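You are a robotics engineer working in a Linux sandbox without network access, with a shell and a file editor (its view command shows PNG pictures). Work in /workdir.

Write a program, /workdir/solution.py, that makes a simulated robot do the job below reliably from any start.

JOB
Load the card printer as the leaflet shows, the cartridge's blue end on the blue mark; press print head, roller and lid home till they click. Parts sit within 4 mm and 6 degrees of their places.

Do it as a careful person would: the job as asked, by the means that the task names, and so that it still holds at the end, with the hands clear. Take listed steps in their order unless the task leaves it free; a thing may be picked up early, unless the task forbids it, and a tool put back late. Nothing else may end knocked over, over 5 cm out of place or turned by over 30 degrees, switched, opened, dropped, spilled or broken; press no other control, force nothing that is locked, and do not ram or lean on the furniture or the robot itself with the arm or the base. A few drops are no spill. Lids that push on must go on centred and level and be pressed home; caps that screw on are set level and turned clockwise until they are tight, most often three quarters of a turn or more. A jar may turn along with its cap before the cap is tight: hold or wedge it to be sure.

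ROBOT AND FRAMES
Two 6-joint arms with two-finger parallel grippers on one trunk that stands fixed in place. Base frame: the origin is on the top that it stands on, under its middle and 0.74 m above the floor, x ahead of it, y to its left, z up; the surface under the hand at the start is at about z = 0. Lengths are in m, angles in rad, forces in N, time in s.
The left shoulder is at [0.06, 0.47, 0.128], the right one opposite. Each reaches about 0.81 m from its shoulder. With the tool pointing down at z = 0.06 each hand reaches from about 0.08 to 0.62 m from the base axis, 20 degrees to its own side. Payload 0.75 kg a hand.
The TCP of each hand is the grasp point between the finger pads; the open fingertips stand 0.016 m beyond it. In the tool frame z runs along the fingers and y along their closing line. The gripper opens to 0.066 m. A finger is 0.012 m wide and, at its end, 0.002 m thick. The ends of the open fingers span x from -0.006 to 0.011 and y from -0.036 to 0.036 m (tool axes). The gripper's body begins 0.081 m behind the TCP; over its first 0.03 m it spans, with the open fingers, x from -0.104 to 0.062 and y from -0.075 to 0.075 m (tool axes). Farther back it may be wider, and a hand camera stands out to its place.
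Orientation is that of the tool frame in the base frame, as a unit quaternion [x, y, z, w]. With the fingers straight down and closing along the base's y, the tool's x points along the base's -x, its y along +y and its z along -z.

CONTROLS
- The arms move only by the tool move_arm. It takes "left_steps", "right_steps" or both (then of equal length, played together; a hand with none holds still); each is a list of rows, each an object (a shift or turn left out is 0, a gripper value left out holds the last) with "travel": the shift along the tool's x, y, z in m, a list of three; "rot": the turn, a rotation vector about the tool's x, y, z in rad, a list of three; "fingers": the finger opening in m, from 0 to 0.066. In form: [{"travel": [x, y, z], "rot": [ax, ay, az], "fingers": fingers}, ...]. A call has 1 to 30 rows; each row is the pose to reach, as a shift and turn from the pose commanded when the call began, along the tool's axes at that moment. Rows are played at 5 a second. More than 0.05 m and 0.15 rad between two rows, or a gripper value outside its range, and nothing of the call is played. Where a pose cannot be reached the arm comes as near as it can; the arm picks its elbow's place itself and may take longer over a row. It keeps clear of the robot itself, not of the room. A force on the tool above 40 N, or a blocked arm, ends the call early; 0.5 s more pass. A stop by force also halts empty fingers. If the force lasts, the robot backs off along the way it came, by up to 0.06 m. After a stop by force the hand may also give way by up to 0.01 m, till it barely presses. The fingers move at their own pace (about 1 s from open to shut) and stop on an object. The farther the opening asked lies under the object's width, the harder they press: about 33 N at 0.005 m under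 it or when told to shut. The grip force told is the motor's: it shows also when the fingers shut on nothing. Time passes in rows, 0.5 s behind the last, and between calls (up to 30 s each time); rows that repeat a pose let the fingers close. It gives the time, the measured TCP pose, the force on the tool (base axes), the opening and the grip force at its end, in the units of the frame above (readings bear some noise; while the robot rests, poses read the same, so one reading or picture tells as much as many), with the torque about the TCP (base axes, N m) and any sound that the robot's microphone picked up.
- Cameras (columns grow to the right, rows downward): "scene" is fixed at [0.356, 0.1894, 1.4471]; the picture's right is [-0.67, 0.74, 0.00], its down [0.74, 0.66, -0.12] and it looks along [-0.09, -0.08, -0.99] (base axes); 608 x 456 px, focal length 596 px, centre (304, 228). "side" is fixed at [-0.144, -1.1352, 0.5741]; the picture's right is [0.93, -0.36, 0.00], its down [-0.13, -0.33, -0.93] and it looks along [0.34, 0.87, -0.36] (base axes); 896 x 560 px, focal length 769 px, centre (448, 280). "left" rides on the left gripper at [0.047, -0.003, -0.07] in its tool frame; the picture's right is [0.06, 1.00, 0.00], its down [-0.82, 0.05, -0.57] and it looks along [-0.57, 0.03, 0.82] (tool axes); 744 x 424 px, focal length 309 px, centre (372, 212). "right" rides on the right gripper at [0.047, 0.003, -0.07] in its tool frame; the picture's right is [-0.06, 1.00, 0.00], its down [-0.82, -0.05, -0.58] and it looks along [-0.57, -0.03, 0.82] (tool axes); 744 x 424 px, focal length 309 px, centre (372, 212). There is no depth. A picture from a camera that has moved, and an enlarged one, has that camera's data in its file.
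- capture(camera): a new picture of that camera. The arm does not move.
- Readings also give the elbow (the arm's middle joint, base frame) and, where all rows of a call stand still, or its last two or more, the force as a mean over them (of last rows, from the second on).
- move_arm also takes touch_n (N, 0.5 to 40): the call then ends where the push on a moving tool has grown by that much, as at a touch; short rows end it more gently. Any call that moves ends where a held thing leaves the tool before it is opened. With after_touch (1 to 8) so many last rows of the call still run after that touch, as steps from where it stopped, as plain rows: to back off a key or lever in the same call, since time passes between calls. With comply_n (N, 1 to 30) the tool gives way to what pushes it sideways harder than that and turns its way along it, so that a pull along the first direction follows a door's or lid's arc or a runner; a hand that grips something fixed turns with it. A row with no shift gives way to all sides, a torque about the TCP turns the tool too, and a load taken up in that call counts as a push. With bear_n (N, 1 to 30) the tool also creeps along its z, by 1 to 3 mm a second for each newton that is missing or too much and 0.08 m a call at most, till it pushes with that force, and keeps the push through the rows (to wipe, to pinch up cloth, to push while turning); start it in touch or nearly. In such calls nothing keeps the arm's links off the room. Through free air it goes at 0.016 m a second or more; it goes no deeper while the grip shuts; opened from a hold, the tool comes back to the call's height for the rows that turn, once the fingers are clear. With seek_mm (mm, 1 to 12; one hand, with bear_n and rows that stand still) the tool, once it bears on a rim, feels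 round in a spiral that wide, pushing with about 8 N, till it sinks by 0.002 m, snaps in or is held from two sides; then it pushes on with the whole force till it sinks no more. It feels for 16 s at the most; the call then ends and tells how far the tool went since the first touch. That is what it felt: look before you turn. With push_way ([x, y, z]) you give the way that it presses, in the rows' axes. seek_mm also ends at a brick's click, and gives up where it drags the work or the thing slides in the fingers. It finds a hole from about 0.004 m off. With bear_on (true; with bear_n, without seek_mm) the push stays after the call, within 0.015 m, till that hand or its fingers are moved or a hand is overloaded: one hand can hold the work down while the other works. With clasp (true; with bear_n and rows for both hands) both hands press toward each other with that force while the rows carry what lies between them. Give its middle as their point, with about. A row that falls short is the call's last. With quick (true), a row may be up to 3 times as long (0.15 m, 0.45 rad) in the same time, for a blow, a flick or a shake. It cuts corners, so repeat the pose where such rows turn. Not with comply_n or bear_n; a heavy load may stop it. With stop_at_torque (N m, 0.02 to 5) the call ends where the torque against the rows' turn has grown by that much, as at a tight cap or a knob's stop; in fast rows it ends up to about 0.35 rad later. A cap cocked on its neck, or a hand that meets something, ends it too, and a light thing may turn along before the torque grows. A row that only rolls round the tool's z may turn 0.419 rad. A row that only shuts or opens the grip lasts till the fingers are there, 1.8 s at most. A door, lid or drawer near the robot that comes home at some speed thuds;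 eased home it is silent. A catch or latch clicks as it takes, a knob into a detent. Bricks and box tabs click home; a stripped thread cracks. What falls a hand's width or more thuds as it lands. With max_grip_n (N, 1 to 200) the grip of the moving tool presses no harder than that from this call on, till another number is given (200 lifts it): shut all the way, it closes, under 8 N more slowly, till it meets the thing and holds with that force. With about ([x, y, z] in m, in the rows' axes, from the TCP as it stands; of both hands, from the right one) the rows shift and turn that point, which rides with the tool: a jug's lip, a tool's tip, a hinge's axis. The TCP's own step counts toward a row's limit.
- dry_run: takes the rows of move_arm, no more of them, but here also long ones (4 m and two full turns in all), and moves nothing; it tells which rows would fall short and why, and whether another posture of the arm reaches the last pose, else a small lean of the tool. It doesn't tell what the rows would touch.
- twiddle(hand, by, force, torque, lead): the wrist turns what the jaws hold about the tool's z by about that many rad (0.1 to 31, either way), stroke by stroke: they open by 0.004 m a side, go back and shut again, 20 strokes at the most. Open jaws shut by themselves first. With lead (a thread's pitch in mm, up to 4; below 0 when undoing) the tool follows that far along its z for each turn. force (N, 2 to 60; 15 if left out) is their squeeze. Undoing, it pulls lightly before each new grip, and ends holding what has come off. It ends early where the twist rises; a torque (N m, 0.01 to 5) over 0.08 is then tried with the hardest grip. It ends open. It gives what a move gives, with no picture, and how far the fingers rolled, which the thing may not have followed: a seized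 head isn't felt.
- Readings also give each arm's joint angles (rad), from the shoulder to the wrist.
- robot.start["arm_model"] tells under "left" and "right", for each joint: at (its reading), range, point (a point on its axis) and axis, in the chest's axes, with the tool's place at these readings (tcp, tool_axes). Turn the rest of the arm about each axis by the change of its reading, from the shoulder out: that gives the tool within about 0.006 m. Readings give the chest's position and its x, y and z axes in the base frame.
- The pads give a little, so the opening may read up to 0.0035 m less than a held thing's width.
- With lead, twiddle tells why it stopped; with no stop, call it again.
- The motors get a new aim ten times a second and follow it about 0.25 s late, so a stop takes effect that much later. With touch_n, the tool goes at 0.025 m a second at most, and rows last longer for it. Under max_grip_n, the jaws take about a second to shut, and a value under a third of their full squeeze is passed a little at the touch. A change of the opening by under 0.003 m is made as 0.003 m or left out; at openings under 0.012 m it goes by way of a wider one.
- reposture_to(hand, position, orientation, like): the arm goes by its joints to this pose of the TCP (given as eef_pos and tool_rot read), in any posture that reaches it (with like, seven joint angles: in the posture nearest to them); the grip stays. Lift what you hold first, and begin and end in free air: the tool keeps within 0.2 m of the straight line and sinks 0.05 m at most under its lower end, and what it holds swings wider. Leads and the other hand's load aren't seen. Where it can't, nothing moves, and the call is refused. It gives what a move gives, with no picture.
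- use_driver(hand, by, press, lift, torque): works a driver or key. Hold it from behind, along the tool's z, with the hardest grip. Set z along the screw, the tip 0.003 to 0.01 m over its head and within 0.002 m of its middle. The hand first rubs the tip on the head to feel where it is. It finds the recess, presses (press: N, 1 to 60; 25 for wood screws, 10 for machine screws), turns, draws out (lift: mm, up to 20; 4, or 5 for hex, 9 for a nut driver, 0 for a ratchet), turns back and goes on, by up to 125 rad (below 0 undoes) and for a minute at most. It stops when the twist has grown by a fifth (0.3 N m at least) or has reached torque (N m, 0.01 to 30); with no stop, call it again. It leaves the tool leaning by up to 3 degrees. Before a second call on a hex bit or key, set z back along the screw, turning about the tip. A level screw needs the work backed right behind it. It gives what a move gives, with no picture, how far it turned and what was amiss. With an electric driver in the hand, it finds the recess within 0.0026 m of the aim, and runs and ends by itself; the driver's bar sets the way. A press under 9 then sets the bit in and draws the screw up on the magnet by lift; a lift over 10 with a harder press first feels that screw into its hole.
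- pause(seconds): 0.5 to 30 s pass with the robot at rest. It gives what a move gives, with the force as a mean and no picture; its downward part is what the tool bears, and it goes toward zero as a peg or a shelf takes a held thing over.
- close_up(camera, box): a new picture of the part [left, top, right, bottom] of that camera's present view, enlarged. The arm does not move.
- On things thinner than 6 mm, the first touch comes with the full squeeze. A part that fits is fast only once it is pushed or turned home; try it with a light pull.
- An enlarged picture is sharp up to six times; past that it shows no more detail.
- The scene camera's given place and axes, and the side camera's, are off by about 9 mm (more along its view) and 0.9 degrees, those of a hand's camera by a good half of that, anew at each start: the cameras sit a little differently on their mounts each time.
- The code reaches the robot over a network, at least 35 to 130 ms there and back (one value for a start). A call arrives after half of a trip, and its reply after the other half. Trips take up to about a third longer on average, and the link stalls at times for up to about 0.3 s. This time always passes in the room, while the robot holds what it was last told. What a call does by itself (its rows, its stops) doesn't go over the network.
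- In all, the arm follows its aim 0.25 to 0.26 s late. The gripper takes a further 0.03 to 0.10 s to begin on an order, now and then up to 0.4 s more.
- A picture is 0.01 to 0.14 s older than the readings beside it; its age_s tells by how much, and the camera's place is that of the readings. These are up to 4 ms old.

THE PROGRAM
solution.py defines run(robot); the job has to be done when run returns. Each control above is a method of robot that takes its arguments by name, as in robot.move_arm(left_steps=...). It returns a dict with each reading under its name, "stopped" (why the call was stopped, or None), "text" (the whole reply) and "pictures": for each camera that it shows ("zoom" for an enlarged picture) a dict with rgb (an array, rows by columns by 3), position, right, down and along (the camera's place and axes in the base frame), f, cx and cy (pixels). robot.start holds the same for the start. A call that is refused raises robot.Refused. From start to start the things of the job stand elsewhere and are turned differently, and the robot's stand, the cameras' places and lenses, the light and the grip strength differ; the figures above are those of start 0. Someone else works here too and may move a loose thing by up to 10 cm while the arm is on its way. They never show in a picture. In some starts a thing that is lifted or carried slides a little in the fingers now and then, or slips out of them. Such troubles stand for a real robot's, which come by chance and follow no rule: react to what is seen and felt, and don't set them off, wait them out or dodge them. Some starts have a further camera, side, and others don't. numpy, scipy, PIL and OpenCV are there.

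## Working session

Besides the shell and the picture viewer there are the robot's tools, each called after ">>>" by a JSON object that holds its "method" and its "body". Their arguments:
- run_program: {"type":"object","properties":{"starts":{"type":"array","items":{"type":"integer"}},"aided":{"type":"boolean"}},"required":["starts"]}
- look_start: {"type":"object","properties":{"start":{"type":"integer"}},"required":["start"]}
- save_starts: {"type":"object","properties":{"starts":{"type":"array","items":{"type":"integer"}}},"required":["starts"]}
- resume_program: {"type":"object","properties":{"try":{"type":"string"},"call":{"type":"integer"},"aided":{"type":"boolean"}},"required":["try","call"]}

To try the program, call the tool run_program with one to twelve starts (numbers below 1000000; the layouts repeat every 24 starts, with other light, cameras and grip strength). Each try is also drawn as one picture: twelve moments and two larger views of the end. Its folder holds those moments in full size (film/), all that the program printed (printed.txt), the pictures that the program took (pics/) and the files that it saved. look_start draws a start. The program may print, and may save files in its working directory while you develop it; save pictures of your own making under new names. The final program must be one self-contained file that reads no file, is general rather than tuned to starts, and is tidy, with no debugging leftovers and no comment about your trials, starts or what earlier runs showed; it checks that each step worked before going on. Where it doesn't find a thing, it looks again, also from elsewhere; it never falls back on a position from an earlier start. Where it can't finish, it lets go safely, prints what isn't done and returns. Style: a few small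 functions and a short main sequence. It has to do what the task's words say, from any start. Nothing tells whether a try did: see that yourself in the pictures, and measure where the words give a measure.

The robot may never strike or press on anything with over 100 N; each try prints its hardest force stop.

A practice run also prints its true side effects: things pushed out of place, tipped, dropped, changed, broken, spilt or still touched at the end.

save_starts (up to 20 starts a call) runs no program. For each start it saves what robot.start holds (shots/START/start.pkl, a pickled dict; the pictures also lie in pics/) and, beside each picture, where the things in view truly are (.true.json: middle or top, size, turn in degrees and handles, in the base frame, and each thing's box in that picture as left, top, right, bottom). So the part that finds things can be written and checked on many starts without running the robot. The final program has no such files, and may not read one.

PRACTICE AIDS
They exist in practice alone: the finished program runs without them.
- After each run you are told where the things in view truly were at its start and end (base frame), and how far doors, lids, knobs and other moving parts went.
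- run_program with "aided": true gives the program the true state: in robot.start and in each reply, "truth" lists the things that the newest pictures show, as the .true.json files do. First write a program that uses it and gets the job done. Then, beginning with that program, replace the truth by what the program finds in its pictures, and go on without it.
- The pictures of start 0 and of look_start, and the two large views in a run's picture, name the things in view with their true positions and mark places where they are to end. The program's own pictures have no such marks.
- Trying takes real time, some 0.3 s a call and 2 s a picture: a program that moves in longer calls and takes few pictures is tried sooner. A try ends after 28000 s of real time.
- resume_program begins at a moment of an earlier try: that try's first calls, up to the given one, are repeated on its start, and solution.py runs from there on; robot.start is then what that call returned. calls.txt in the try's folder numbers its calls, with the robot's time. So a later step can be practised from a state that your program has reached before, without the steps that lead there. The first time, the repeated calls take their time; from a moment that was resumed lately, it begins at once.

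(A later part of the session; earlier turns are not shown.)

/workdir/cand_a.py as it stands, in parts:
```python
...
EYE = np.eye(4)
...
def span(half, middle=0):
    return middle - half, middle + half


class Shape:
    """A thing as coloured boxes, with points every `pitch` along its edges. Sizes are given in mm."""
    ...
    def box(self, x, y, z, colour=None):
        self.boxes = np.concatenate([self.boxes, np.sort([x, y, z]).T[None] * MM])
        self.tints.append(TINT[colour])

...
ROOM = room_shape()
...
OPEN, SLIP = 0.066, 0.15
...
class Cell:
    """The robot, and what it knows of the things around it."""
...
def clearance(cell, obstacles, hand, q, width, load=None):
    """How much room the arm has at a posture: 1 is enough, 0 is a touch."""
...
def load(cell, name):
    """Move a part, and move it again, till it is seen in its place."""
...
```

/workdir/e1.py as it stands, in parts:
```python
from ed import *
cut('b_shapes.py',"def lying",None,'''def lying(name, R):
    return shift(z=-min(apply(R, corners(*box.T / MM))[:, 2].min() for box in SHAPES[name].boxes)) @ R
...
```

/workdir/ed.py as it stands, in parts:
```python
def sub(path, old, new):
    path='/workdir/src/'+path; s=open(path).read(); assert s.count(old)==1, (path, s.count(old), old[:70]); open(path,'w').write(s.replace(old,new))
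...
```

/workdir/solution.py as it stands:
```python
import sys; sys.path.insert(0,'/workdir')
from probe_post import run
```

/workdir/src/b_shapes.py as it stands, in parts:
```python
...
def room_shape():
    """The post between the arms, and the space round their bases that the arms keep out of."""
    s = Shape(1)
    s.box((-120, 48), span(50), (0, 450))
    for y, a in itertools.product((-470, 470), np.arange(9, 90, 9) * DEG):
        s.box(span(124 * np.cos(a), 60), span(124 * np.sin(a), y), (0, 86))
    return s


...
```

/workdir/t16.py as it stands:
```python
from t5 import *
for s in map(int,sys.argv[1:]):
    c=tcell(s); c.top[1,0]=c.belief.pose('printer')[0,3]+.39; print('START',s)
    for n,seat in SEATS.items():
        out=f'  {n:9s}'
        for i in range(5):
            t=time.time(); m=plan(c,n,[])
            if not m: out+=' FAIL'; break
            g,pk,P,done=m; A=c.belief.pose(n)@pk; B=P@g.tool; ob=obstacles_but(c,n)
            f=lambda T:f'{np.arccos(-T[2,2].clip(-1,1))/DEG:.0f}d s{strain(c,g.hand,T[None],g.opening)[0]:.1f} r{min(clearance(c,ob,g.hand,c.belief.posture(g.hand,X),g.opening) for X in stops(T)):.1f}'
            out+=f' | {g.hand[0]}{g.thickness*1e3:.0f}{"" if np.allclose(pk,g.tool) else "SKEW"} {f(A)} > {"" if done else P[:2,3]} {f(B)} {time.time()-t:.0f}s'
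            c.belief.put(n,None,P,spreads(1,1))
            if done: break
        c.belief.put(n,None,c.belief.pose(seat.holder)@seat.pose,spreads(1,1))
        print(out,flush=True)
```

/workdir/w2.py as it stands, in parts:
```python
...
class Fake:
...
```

View /workdir/v.png

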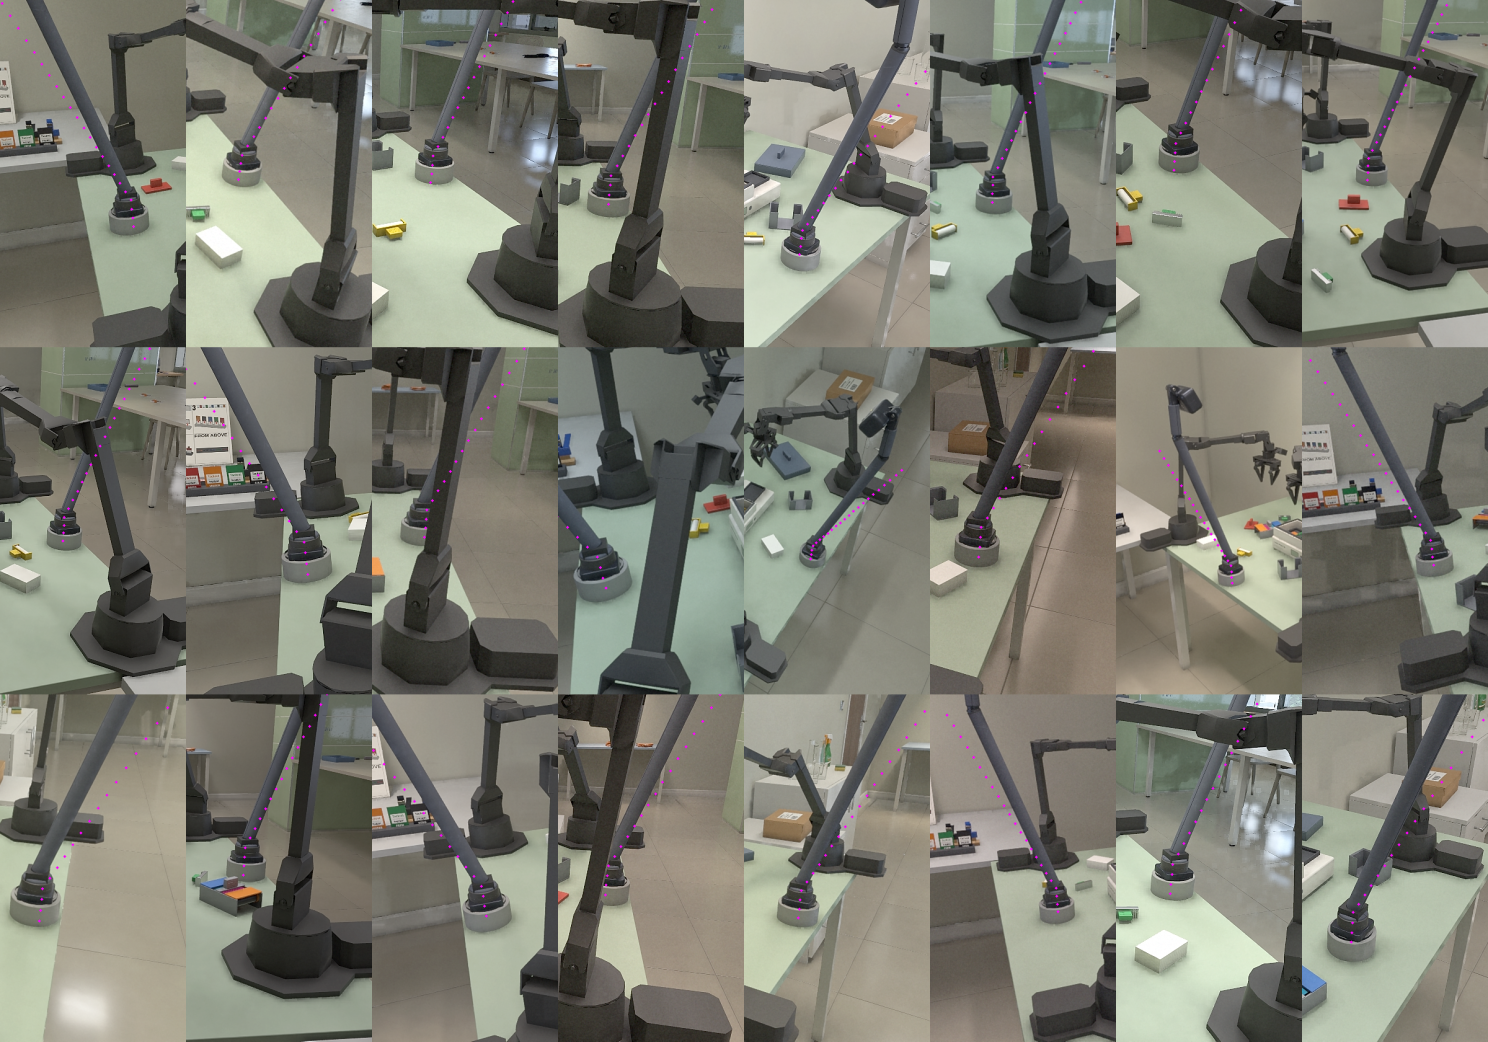

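>>> {"method": "run_program", "body": {"starts": [23], "aided": true}}

```text
start 23: the program ran to its end; ended at 47 s after 703 calls; force stops 0; side effects: none; picture: runs/032_start23/film.png
truly, at the start (base frame, m): ribbon cartridge middle [0.014, 0.208, 0.031], turned -103.0 degrees; card hopper middle [0.104, -0.293, 0.028], turned 171.0 degrees; blank card pack middle [0.356, 0.189, 0.015], turned -6.0 degrees; card weight middle [0.208, 0.301, 0.017], turned 83.0 degrees; print head middle [0.379, -0.051, 0.012], turned 126.0 degrees; cleaning roller middle [0.233, 0.204, 0.01], turned 118.0 degrees; printer lid middle [0.474, -0.43, 0.028], turned 9.0 degrees; card printer middle [0.255, -0.065, 0.053], turned -90.0 degrees; card printer leaflet middle [0.534, -0.06, 0.133], turned -90.0 degrees
truly, at the end (base frame, m): ribbon cartridge middle [0.014, 0.208, 0.031], turned -103.0 degrees; card hopper middle [0.104, -0.293, 0.028], turned 171.0 degrees; blank card pack middle [0.356, 0.189, 0.015], turned -6.0 degrees; card weight middle [0.208, 0.301, 0.017], turned 83.0 degrees; print head middle [0.379, -0.051, 0.012], turned 126.0 degrees; cleaning roller middle [0.233, 0.204, 0.01], turned 118.0 degrees; printer lid middle [0.474, -0.43, 0.028], turned 9.0 degrees
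```

```bash
cd /workdir; cp cand_a.py solution.py; cat > t19.py <<'E'
from t5 import *
D=pickle.load(open('runs/032_start23/dry.pkl','rb')); c=Cell(Fake(pickle.load(open('shots/23/start.pkl','rb'))))
print(collections.Counter(re.sub(r'[\d.]+','N',t)[:150] for _,_,t in D).most_common(6))
def model(front,half,base,top):
    s=Shape(1); s.box(span(base),span(base),(0,top))
    for z in range(60,600,30): s.box((-.4*(z-45)-front,-.4*(z-75)+front),span(half),(z,z+30))
    return s.boxes
bad=np.array(['body' in t for _,_,t in D]); print(bad.sum(),len(D))
for M in (ROOM.boxes[:1],model(20,20,45,80),model(30,30,48,90),model(40,40,50,100)):
    r=np.array([clearance(c,[(EYE,M)],h,q,OPEN) for h,q,t in D])
    print(np.sort(r[bad])[::-1][:12],'ok with r<.25:',(r[~bad]<.25).sum(),'r<.6',(r[~bad]<.6).sum(),'r<1',(r[~bad]<1).sum())
E
python3 t19.py
```

```text
[('every row is in reach', 289), ("left hand would fall short: row N (row N: the arm would meet the robot's body; short by N m and N rad; no clear posture reaches the last pose from her", 229), ('left hand would fall short: row N, N (row N: joint N at its end (N is at the shoulder); short by N m and N rad; no clear posture reaches the last pose', 48), ('left hand would fall short: row N, N (row N: joint N at its end (N is at the shoulder); short by N m and N rad; another posture of the arm reaches the', 45), ('left hand would fall short: row N (row N: joint N at its end (N is at the shoulder); short by N m and N rad; another posture of the arm reaches the la', 29), ('left hand would fall short: row N, N, N (row N: joint N at its end (N is at the shoulder); short by N m and N rad; no clear posture reaches the last p', 21)]
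239 700
[-0.76 -1.03 -1.07 -1.32 -1.38 -1.46 -1.65 -1.66 -1.66 -1.66 -1.79 -1.81] ok with r<.25: 337 r<.6 371 r<1 392
[ 0.44  0.35  0.25  0.12  0.09 -0.01 -0.05 -0.07 -0.08 -0.12 -0.12 -0.12] ok with r<.25: 136 r<.6 165 r<1 217
[ 0.11 -0.13 -0.14 -0.2  -0.21 -0.25 -0.3  -0.31 -0.37 -0.41 -0.42 -0.44] ok with r<.25: 179 r<.6 226 r<1 256
[-0.18 -0.33 -0.41 -0.41 -0.44 -0.44 -0.45 -0.5  -0.51 -0.53 -0.54 -0.54] ok with r<.25: 221 r<.6 248 r<1 287
```

```bash
cd /workdir; python3 - <<'E'
from ed import *
sub('b_shapes.py','''    """The post between the arms, and the space round their bases that the arms keep out of."""
    s = Shape(1)
    s.box((-120, 48), span(50), (0, 450))
''','''    """The leaning mast between the arms, and the space round their bases that the arms keep out of."""
    s = Shape(1)
    s.box(span(48), span(48), (0, 90))
    for z in range(90, 600, 40):
        s.box(span(42, 20 - 0.4 * z), span(32), (z, z + 40))
''')
E
sed -i 's/ROOM.boxes\[:1\]/ROOM.boxes[:14]/' t19.py; python3 t19.py | sed -n 3p
export OMP_NUM_THREADS=1; python3 t16.py 23 0 > a.txt & sleep 3; python3 t16.py 21 3 > b.txt; wait; cat a.txt b.txt
```

```text
[-0.09 -0.13 -0.25 -0.32 -0.42 -0.44 -0.45 -0.45 -0.47 -0.5  -0.5  -0.5 ] ok with r<.25: 189 r<.6 231 r<1 266
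START 23
  head      | r14 10d s0.0 r0.6 > [ 0.27 -0.48] 10d s0.6 r2.0 23s | r28 40d s0.5 r0.8 > [ 0.25 -0.34] 50d s0.9 r1.6 6s | r12 10d s0.1 r1.7 >  10d s0.2 r0.8 1s
  roller    | l28 10d s0.1 r1.6 > [0.39 0.34] 10d s0.0 r2.0 9s | l28 50d s0.8 r2.0 > [0.45 0.38] 40d s0.5 r2.0 3s | l28 20d s0.1 r2.0 >  20d s0.2 r2.0 1s
  cartridge | l12 0d s0.0 r2.0 >  0d s0.1 r2.0 3s
  lid       | r12 10d s0.0 r2.0 >  10d s0.1 r1.7 2s
  hopper    | r3 10d s0.2 r2.0 >  10d s0.0 r2.0 3s
  pack      | l54 30d s0.4 r0.9 > [ 0.07 -0.16] 30d s0.4 r0.8 6s | r54 0d s0.0 r1.9 >  0d s0.0 r0.7 6s
  weight    | l12 20d s0.2 r2.0 > [ 0.07 -0.16] 20d s0.8 r0.9 23s | r36 0d s0.0 r1.6 >  0d s0.0 r1.5 1s
START 0
  head      | l60 0d s0.0 r0.7 > [0.41 0.46] 0d s0.0 r2.0 11s | l28 40d s0.5 r2.0 > [0.43 0.48] 50d s0.8 r1.9 2s | l12 0d s0.0 r2.0 >  0d s0.0 r0.9 1s
  roller    | l28 0d s0.0 r1.3 > [0.53 0.44] 0d s0.0 r2.0 3s | l28 50d s0.8 r2.0 > [0.51 0.46] 40d s0.5 r1.2 2s | l28 10d s0.0 r2.0 >  10d s0.2 r2.0 1s
  cartridge | l12 0d s0.0 r2.0 >  0d s0.0 r2.0 1s
  lid       | r12 20d s0.1 r1.6 >  20d s0.4 r1.7 1s
  hopper    | r3 0d s0.0 r1.1 >  0d s0.0 r2.0 1s
  pack      | l54 0d s0.4 r1.5 > [0.13 0.02] 0d s0.0 r1.0 3s | r54 0d s0.0 r1.0 >  0d s0.0 r0.7 5s
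  weight    | l12 0d s0.1 r2.0 > [0.13 0.02] 0d s0.0 r1.1 2s | r12 0d s0.0 r1.1 >  0d s0.0 r1.5 1s
START 21
  head      | l29 0d s0.0 r1.4 > [0.39 0.44] 0d s0.0 r2.0 15s | l28 50d s0.8 r2.0 > [0.37 0.46] 40d s0.5 r1.0 1s | l12 0d s0.0 r2.0 >  0d s0.0 r0.9 1s
  roller    | l28 40d s0.6 r1.5 > [0.13 0.22] 50d s0.8 r1.7 9s | l28 20d s0.1 r2.0 >  20d s0.2 r2.0 1s
  cartridge | l12 10d s0.0 r2.0 >  10d s0.0 r2.0 3s
  lid       | r12 10d s0.0 r2.0 >  10d s0.1 r1.7 2s
  hopper    | r3 10d s0.2 r2.0 >  10d s0.0 r2.0 2s
  pack      | l54 20d s0.1 r2.0 > [ 0.07 -0.16] 20d s1.1 r0.6 7s | r54 0d s0.0 r1.9 >  0d s0.0 r0.7 6s
  weight    | l36 30d s0.3 r2.0 > [ 0.07 -0.18] 30d s0.5 r0.8 12s | r36 0d s0.0 r1.8 >  0d s0.0 r1.5 1s
START 3
  head      | l28 50d s1.5 r0.8 > [0.11 0.2 ] 40d s0.5 r2.0 4s | l12 0d s0.0 r2.0 >  0d s0.0 r0.9 2s
  roller    | l28 50d s0.8 r2.0 > [0.33 0.48] 40d s0.5 r2.0 3s | l28 10d s0.0 r2.0 >  10d s0.1 r2.0 1s
  cartridge | l34 0d s0.1 r2.0 >  0d s0.0 r2.0 1s
  lid       | r12 30d s0.3 r2.0 > [0.17 0.14] 30d s0.3 r2.0 1s | l12 10d s0.0 r2.0 >  10d s0.0 r1.5 1s
  hopper    | r3 0d s0.0 r2.0 >  0d s0.0 r2.0 1s
  pack      | l54 0d s0.0 r2.0 > [0.17 0.02] 0d s0.0 r1.6 4s | r54 0d s0.0 r1.6 >  0d s0.0 r0.7 11s
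  weight    | l36 0d s0.8 r0.3 > [0.17 0.02] 0d s0.0 r1.7 15s | r12 10d s0.0 r2.0 >  10d s0.0 r1.3 1s
```

```bash
cd /workdir && ls && cat inject.json && wc -l core.py src/*.py && cat stub.py && ls runs | tail -5
```

```text
__pycache__
a.txt
b.txt
ba0.pkl
ba0.py
build.py
cal.py
cal2.py
cal_o.py
cal_p.py
calp.pkl
cand_a.py
cf1.py
col.py
core.py
d1.pkl
d1.py
d2.py
d3.py
d4.py
d5.py
d6.py
dev.py
e1.py
ed.py
f1.py
fallback_pre7.py
g1.py
grip1.pkl
h1.py
h10.py
h2.pkl
h2.py
h3.py
h4.py
h5.pkl
h5.py
h6.py
h7.py
h8.pkl
h8.py
h9.py
id1.py
id2.py
id3.py
id4.py
id5.py
id6.py
inject.json
k0.py
k1.py
k2.py
kc1.pkl
kc1.py
kc2.py
kc3.py
kc4.py
kin.py
lf.py
lib0.py
lst.py
m0.png
m1.png
m1.py
mont.py
mp.py
mv1.pkl
mv2.pkl
ov.py
p1.py
p2.py
p3.py
p4.py
p5.py
p6.py
p7.py
parts1.pkl
pics
plot.py
probe_dry.py
probe_post.py
res.py
rp1.py
rp2.py
rp3.py
runs
sh.sh
shots
sm.sh
solution.py
src
src_ok1
src_ok2
src_ok3
src_old1
src_pre6
src_pre7
start0
stub.py
t1.pkl
t1.py
t10.py
t11.py
t12.py
t13.py
t14.py
t15.py
t16.py
t17.py
t18.py
t19.py
t2.py
t3.py
t4.py
t5.py
t6.py
t7.py
t8.py
t9.py
v.png
v1.png
v2.png
vis.py
w1.py
w2.py
w3.py
wrap.py
{"cap":2400,"held":1}
  1835 core.py
   147 src/a_geometry.py
   255 src/b_shapes.py
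   238 src/c_vision.py
    93 src/d_belief.py
   110 src/e_arm.py
   358 src/f_look.py
   263 src/g_plan.py
   357 src/h_task.py
  3656 total
import sys; sys.path.insert(0,'/workdir')
from wrap import run
030_start45
030_start69
030_start93
032_start23
rp
```

```bash
cd /workdir && cat src/h_task.py
```

```text
# ---------------------------------------------------------------- the job

# Where the left hand looks around from (the right one mirrors it): x, y, heading and lean.
LOOKOUTS = [(0.2, 0.25, -30, 10), (0.25, 0.12, -70, 5), (0.3, 0.42, 0, 0), (0.2, 0.5, -90, 0), (0.42, 0.33, -90, 5),
            (0.36, 0.25, -170, 0), (0.3, 0.25, 80, 0)]


def use(cell, hand):
    """The arm of that hand, with the other one out of its way."""
    park(cell, cell.arms['left' if hand == 'right' else 'right'])
    return cell.arms[hand]


def look_around(cell, lookouts, *wanted):
    for hand, side in SIDE.items():
        for x, y, heading, tilt in lookouts:
            T = shift(x, y * side, 0.27) @ turn(2, heading * side * DEG) @ turn(1, -tilt * DEG) @ DOWN
            travel(cell, use(cell, hand), T)
            cell.look(hand, *wanted)


def find(cell, *wanted):
    """Search from one place after another till none of these things is lost; for others, look once from above."""
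    for k, lookout in enumerate(LOOKOUTS):
        if cell.lost.intersection(wanted if k else SHAPES):
            park(cell, *cell.arms.values())
            cell.look('scene', *SHAPES)
        if cell.lost.intersection(wanted):
            look_around(cell, [lookout], *wanted)
        for name in cell.lost.intersection(wanted, SEATS):
            if name in cell.known() or k > 3:
                cell.dropped.setdefault(name, [])
    return cell.lost.isdisjoint(wanted)


def look_at(cell, arm, name):
    """Whether the hand's camera sees the part; for a dropped one, all ways that it may lie are weighed anew."""
    cell.lost |= cell.dropped.keys() & {name}
    return name in cell.look(arm.hand, name)


def draw_near(cell, name, witnesses):
    """Bring a hand's camera close to a part, on another side than these views. Gives its arm, if one gets there."""
    shape, obstacles = SHAPES[name], obstacles_but(cell, name)
    middle = apply(cell.belief.pose(name), shape.bounds().mean(0))
    sides = [unit(witness.pose[:3, 3] - middle) for witness in witnesses]

    def cost(hand, T):
        eye, room = (T @ cell.mounts[hand])[:3, 3], clearance(cell, obstacles, hand, cell.belief.posture(hand, T), OPEN)
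        hidden = distances(obstacles, np.linspace(eye, middle, 40)).min() < 0
        alike = max((side @ unit(eye - middle) for side in sides), default=0)
        return 0.5 * strain(cell, hand, T[None], OPEN)[0] + 10 * max(0, 1.5 - room) + 3 * hidden + 4 * alike

    ahead = inv(shift(*[0.047, 0, -0.07] + (0.11 + 1.5 * shape.bounds().max()) * np.array([-0.42, 0, 0.91])))
    poses = [shift(*middle) @ turn(2, heading * DEG) @ turn(1, tilt * DEG) @ DOWN @ ahead
             for heading in range(0, 360, 20) for tilt in (-25, 0, 25)]
    price, hand, T = min(((cost(hand, T), hand, T) for hand in SIDE for T in poses), key=lambda item: item[0])
    if price < 12:
        arm = use(cell, hand)
        arm.grip(OPEN)
        travel(cell, arm, T)
        return arm


def confirm(cell, arm, name):
    """Look from two sides at a part that was let go in its place. It is lost if a pose nearby fits it better."""
    witnesses = [cell.witness(arm.hand, name)]
    if arm := draw_near(cell, name, witnesses):
        witnesses.append(cell.witness(arm.hand, name))
    seat = cell.belief.pose(name)
    score, _ = testimony(witnesses[::-1], seat, covariance(seat, spreads(1.5, 1.5)))
    rivals = [testimony(witnesses[::order], seat, covariance(seat, 1.5 * FALLEN)) for order in (1, -1)]
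    best, T = max(rivals, key=lambda item: item[0])
    if score > GOOD and (best < score + 0.03 or near(T, seat, 4, 4.5)):
        cell.sight(name, witnesses[-1].view)
    else:
        cell.belief.put(name, None, T, FALLEN)
        cell.lose(name)


def seat_near(cell, name, T):
    """The part's pose in its holder when it is seated, whichever way round is nearer to pose T."""
    return min(twins(name, SEATS[name].pose), key=lambda S: norm(gap(cell.belief.pose(SEATS[name].holder) @ S, T)))


def seated(cell, name):
    """Whether the part is known to sit in its place; if so, it is from then on kept as a part of its holder."""
    belief, seat = cell.belief, SEATS[name]
    if name in cell.lost or seat.clicks and name not in cell.clicked:
        return False
    M, doubt = belief.expect(name, seat.holder)
    off = abs(gap(seat_near(cell, name, belief.pose(name)), M)) + np.sqrt(np.diag(doubt))
    if (off > spreads((4, 4, 3.5), 4.5)).any():
        return False
    belief.put(name, seat.holder, M, spreads(0.8, 0.8))
    return True


def fallen(cell, name):
    """Note that a part is somewhere under where it was last thought to be."""
    T, obstacles = cell.belief.pose(name), obstacles_but(cell, name) + [(EYE, TABLE)]
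    points = apply(T, cloud(box_corners(SHAPES[name]) * [0.85, 0.85, 1], 0.005))
    T = shift(z=-next(h for h in itertools.count(0, 0.002) if distances(obstacles, points - [0, 0, h]).min() < 0)) @ T
    cell.belief.put(name, None, *((rested(name, T), RESTING) if on_table(T) else (T, FALLEN)))
    cell.lose(name)


def next_move(cell, name, failures):
    """Find a part and plan for it; a dropped one needs two witnesses, and more if there seems no way to move it."""
    for looks in range(5):
        if not find(cell, 'printer', name):
            raise Hopeless('nowhere to be seen: ' + ', '.join(cell.lost.intersection(['printer', name])))
        if name not in cell.dropped or len(cell.dropped[name]) > 1 or looks > 1:
            move = plan(cell, name, failures)
            if move:
                return move
            cell.dropped.setdefault(name, [])
        if arm := draw_near(cell, name, cell.dropped[name]):
            look_at(cell, arm, name)
    raise Hopeless(f'no hand can move the {name}')


def reach_for(cell, name, failures):
    """Bring a hand over a part, till it is seen where the plan has it and nothing else has been moved."""
    for attempt in range(5):
        move = next_move(cell, name, failures)
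        arm, planned, lost = use(cell, move.grasp.hand), cell.belief.pose(name), set(cell.lost)
        arm.grip(OPEN)
        try:
            if move.last:
                travel(cell, arm, shift(z=LIFT) @ move.goal @ move.grasp.tool)
                cell.look(arm.hand)
            travel(cell, arm, planned @ move.pick @ BACK)
        except Trouble:
            failures.append((move.grasp, 4))
            continue
        cell.belief.loosen(name, spreads((3, 3, 0.7), (0.3, 0.3, 2)), inv(planned) @ shift(*planned[:3, 3]))
        if not look_at(cell, arm, name):
            cell.lost.add(name)
            failures.append((move.grasp, 0.3))
        elif near(planned, cell.belief.pose(name), 12, 8) and (cell.lost <= lost or attempt > 1):
            return arm, move
    raise Trouble(f'the {name} is not where it was seen')


def pick_up(cell, arm, name, move):
    belief, grasp, arm.grasp = cell.belief, move.grasp, move.grasp
    arm.grip(grasp.opening)
    arm.line(belief.pose(name) @ move.pick @ shift(z=-0.025))
    if name not in cell.look(arm.hand):
        raise Trouble(f'the {name} has gone', 0.3)
    T = belief.pose(name) @ move.pick
    arm.settle(T, 1.5 * MM, T @ shift(z=-0.028))
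    miss = untwist(inv(belief.pose(arm.hand) @ PAD) @ T @ PAD)
    if norm(miss[:3]) > 5 * MM:
        raise Trouble(f'the fingers do not get round the {name}')
    arm.grip(0., max_grip_n=SEATS[name].grip)
    if not arm.holds(grasp.thickness):
        raise Trouble(f'the fingers missed the {name}')
    cell.hold(name, arm, PAD @ twist(miss * [1, 0, 1, 0, 1, 0]) @ inv(PAD) @ inv(grasp.tool))
    cell.clicked.discard(name)
    cell.dropped.pop(name, None)
    arm.line(shift(z=LIFT) @ T)


class Carry:
    """A part in a hand, on its way to a pose in its holder (None: on the table)."""

    def __init__(self, cell, arm, holder, goal):
        self.cell, self.arm, self.holder, self.goal = cell, arm, holder, goal
        self.belief, self.grasp, self.name, self.aside = cell.belief, arm.grasp, arm.grasp.part, EYE

    def target(self):
        return self.aside @ self.belief.pose(self.holder) @ self.goal

    def tool(self, height):
        """The tool's pose at which the part is so high above its target."""
        return shift(z=height) @ self.target() @ inv(self.belief.local[self.name])

    def off(self):
        return gap(self.target(), self.belief.pose(self.name))

    def check(self):
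        """See that the part is still held, how it sits, and that the hand can put it down like that."""
        cell, arm = self.cell, self.arm
        if not arm.holds(self.grasp.thickness):
            raise Trouble(f'the {self.name} has slipped out', SLIP)
        cell.look(arm.hand)
        if norm(untwist(self.belief.local[self.name] @ self.grasp.tool)[3:]) > 5 * DEG:
            T, obstacles = self.tool(0), obstacles_but(cell, self.name)
            room = clearance(cell, obstacles, arm.hand, self.belief.posture(arm.hand, T), arm.width)
            if room < 0 or np.isinf(strain(cell, arm.hand, T[None], arm.width, 0.1)[0]):
                raise Trouble(f'the {self.name} has turned in the fingers', 0.5)

    def arrive(self, height):
        self.check()
        travel(self.cell, self.arm, self.tool(max(LIFT, height + 0.01)))
        self.check()
        self.arm.line(self.tool(height))
        self.check()

    def let_go(self, pose, sigma):
        self.arm.follow([self.arm.q] * 2, free=False)
        self.arm.grip(self.grasp.opening)
        self.belief.put(self.name, self.holder, pose, sigma)
        self.arm.line(self.belief.pose(self.arm.hand) @ BACK)
        self.arm.grasp = None

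    def set_down(self):
        """Lower the part till the table holds the hand back, let go, and see how it has come to rest."""
        self.arrive(16 * MM)
        for height in np.arange(6, -15, -4) * MM:
            self.arm.line(self.tool(height), 3 * MM, free=False)
            if self.off()[2] > height + (3.5 if height > 0 else 2) * MM:
                break
        self.let_go(rested(self.name, self.belief.pose(self.name)), spreads((2, 2, 0.2), (0.1, 0.1, 3)))
        self.cell.lost |= {self.name}.intersection(SMALL)
        if rarity_of(self.name, self.goal) > USUAL:
            self.cell.lose(self.name)
        self.cell.look(self.arm.hand, self.name)

    def line_up(self, height):
        for _ in range(3):
            self.arm.settle(self.tool(height), 0.8 * MM, self.tool(height + 8 * MM))
            self.check()
            off = self.off()
            if abs(off[2] - height) < 2 * MM and norm(off[:2]) < 1.2 * MM and norm(off[3:]) < 1.5 * DEG:
                break

    def askew(self):
        return norm(self.off()[3:5]) > 3.5 * DEG

    def sinks_to(self, height):
        """Lower the part, feeling round where it catches. If it tips, the next try aims away from its high side."""
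        for radius in (0, 2 * MM, 3.5 * MM):
            T = self.tool(height - MM)
            if radius:
                circle = [shift(radius * np.cos(a), radius * np.sin(a)) @ T for a in np.arange(9) * np.pi / 4]
                self.arm.follow([self.belief.posture(self.arm.hand, V) for V in circle + [T]], free=False)
            else:
                self.arm.line(T, 3 * MM, free=False)
            if self.arm.clicked:
                return True
            self.check()
            if self.askew():
                self.aside = shift(*1.5 * MM * unit(np.cross(self.off()[3:], [0, 0, 1]))) @ self.aside
                return False
            if self.off()[2] < height + 3 * MM:
                return True
        return False

    def press(self):
        """Push down harder and harder till it clicks, or the robot stops the push."""
        with contextlib.suppress(Trouble):
            for force in (8, 14, 20, 25, 30, 35, 40):
                if not self.arm.clicked:
                    T = self.tool(self.off()[2] - MM)
                    self.arm.follow([self.belief.posture(self.arm.hand, T)] * 3, force, free=False)
        return self.arm.clicked

    def goes_in(self, seat):
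        self.line_up(seat.depth + 4 * MM)
        if seat.clicks:
            self.sinks_to(0)
            return self.arm.clicked or not self.askew() and self.press()
        return self.sinks_to(max(0, seat.depth - 12 * MM)) and (seat.depth < 12 * MM or self.sinks_to(0))

    def insert(self):
        seat, self.arm.clicked = SEATS[self.name], False
        self.arrive(seat.depth + 0.012)
        for _ in range(3):
            if self.goes_in(seat):
                break
            self.arm.line(self.tool(seat.depth + 0.012))
            self.check()
        else:
            raise Trouble(f'the {self.name} does not go in')
        if seat.clicks:
            self.cell.clicked.add(self.name)
            self.let_go(self.goal, spreads(0.6, 0.6))
            self.cell.look(self.arm.hand)
        else:
            self.let_go(self.goal, spreads(1.5, 2))
            confirm(self.cell, self.arm, self.name)


def recover(cell, arm):
    """Get the hand empty and clear, and its part back on the table if it is still held."""
    grasp, name = arm.grasp, arm.grasp.part
    arm.follow([arm.q] * 8, free=False)
    if cell.load_of(arm.hand) and arm.holds(grasp.thickness):
        arm.line(shift(z=LIFT) @ cell.belief.pose(arm.hand))
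        return Carry(cell, arm, None, resting_place(cell, arm.hand, name, grasp.opening)).set_down()
    if cell.load_of(arm.hand):
        fallen(cell, name)
    cell.lose(name)
    arm.grip(max(grasp.opening, arm.width))
    if cell.belief.pose(arm.hand)[2, 3] < 0.2:
        arm.line(cell.belief.pose(arm.hand) @ BACK)
    arm.grasp = None


def load(cell, name):
    """Move a part, and move it again, till it is seen in its place."""
    failures = []
    for _ in range(25):
        try:
            for arm in cell.busy():
                recover(cell, arm)
            if seated(cell, name):
                return
            arm, move = reach_for(cell, name, failures)
            if seated(cell, name):
                return
            pick_up(cell, arm, name, move)
            if move.last:
                Carry(cell, arm, SEATS[name].holder, seat_near(cell, name, move.goal)).insert()
            else:
                Carry(cell, arm, None, move.goal).set_down()
                failures.append((move.grasp, SLIP))
        except Trouble as trouble:
            failures += [(arm.grasp, trouble.blame) for arm in cell.busy()]
    raise Hopeless(f'the {name} does not go into its place')


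def survey(cell):
    for hand in SIDE:
        cell.picture(hand)
    park(cell, *cell.arms.values())
    cell.look('scene', *SHAPES)
    look_around(cell, LOOKOUTS[:2], *SHAPES)
    find(cell, *SHAPES)
    park(cell, *cell.arms.values())
    cell.look('scene', *SHAPES)
    if not cell.lost and not cell.dropped:
        cell.note_clutter()


def withdraw(cell):
    """Put down what is still held, and take both hands away."""
    for _ in range(3):
        with contextlib.suppress(Trouble, Hopeless, cell.robot.Refused):
            for arm in cell.busy():
                recover(cell, arm)
            return park(cell, *cell.arms.values())


def run(robot):
    cell, to_load = Cell(robot), list(SEATS)
    try:
        survey(cell)
        while to_load:
            load(cell, to_load[0])
            to_load.pop(0)
    except (Trouble, Hopeless, robot.Refused) as reason:
        print(f'Not loaded: {", ".join(to_load)} ({reason}).')
    withdraw(cell)
```

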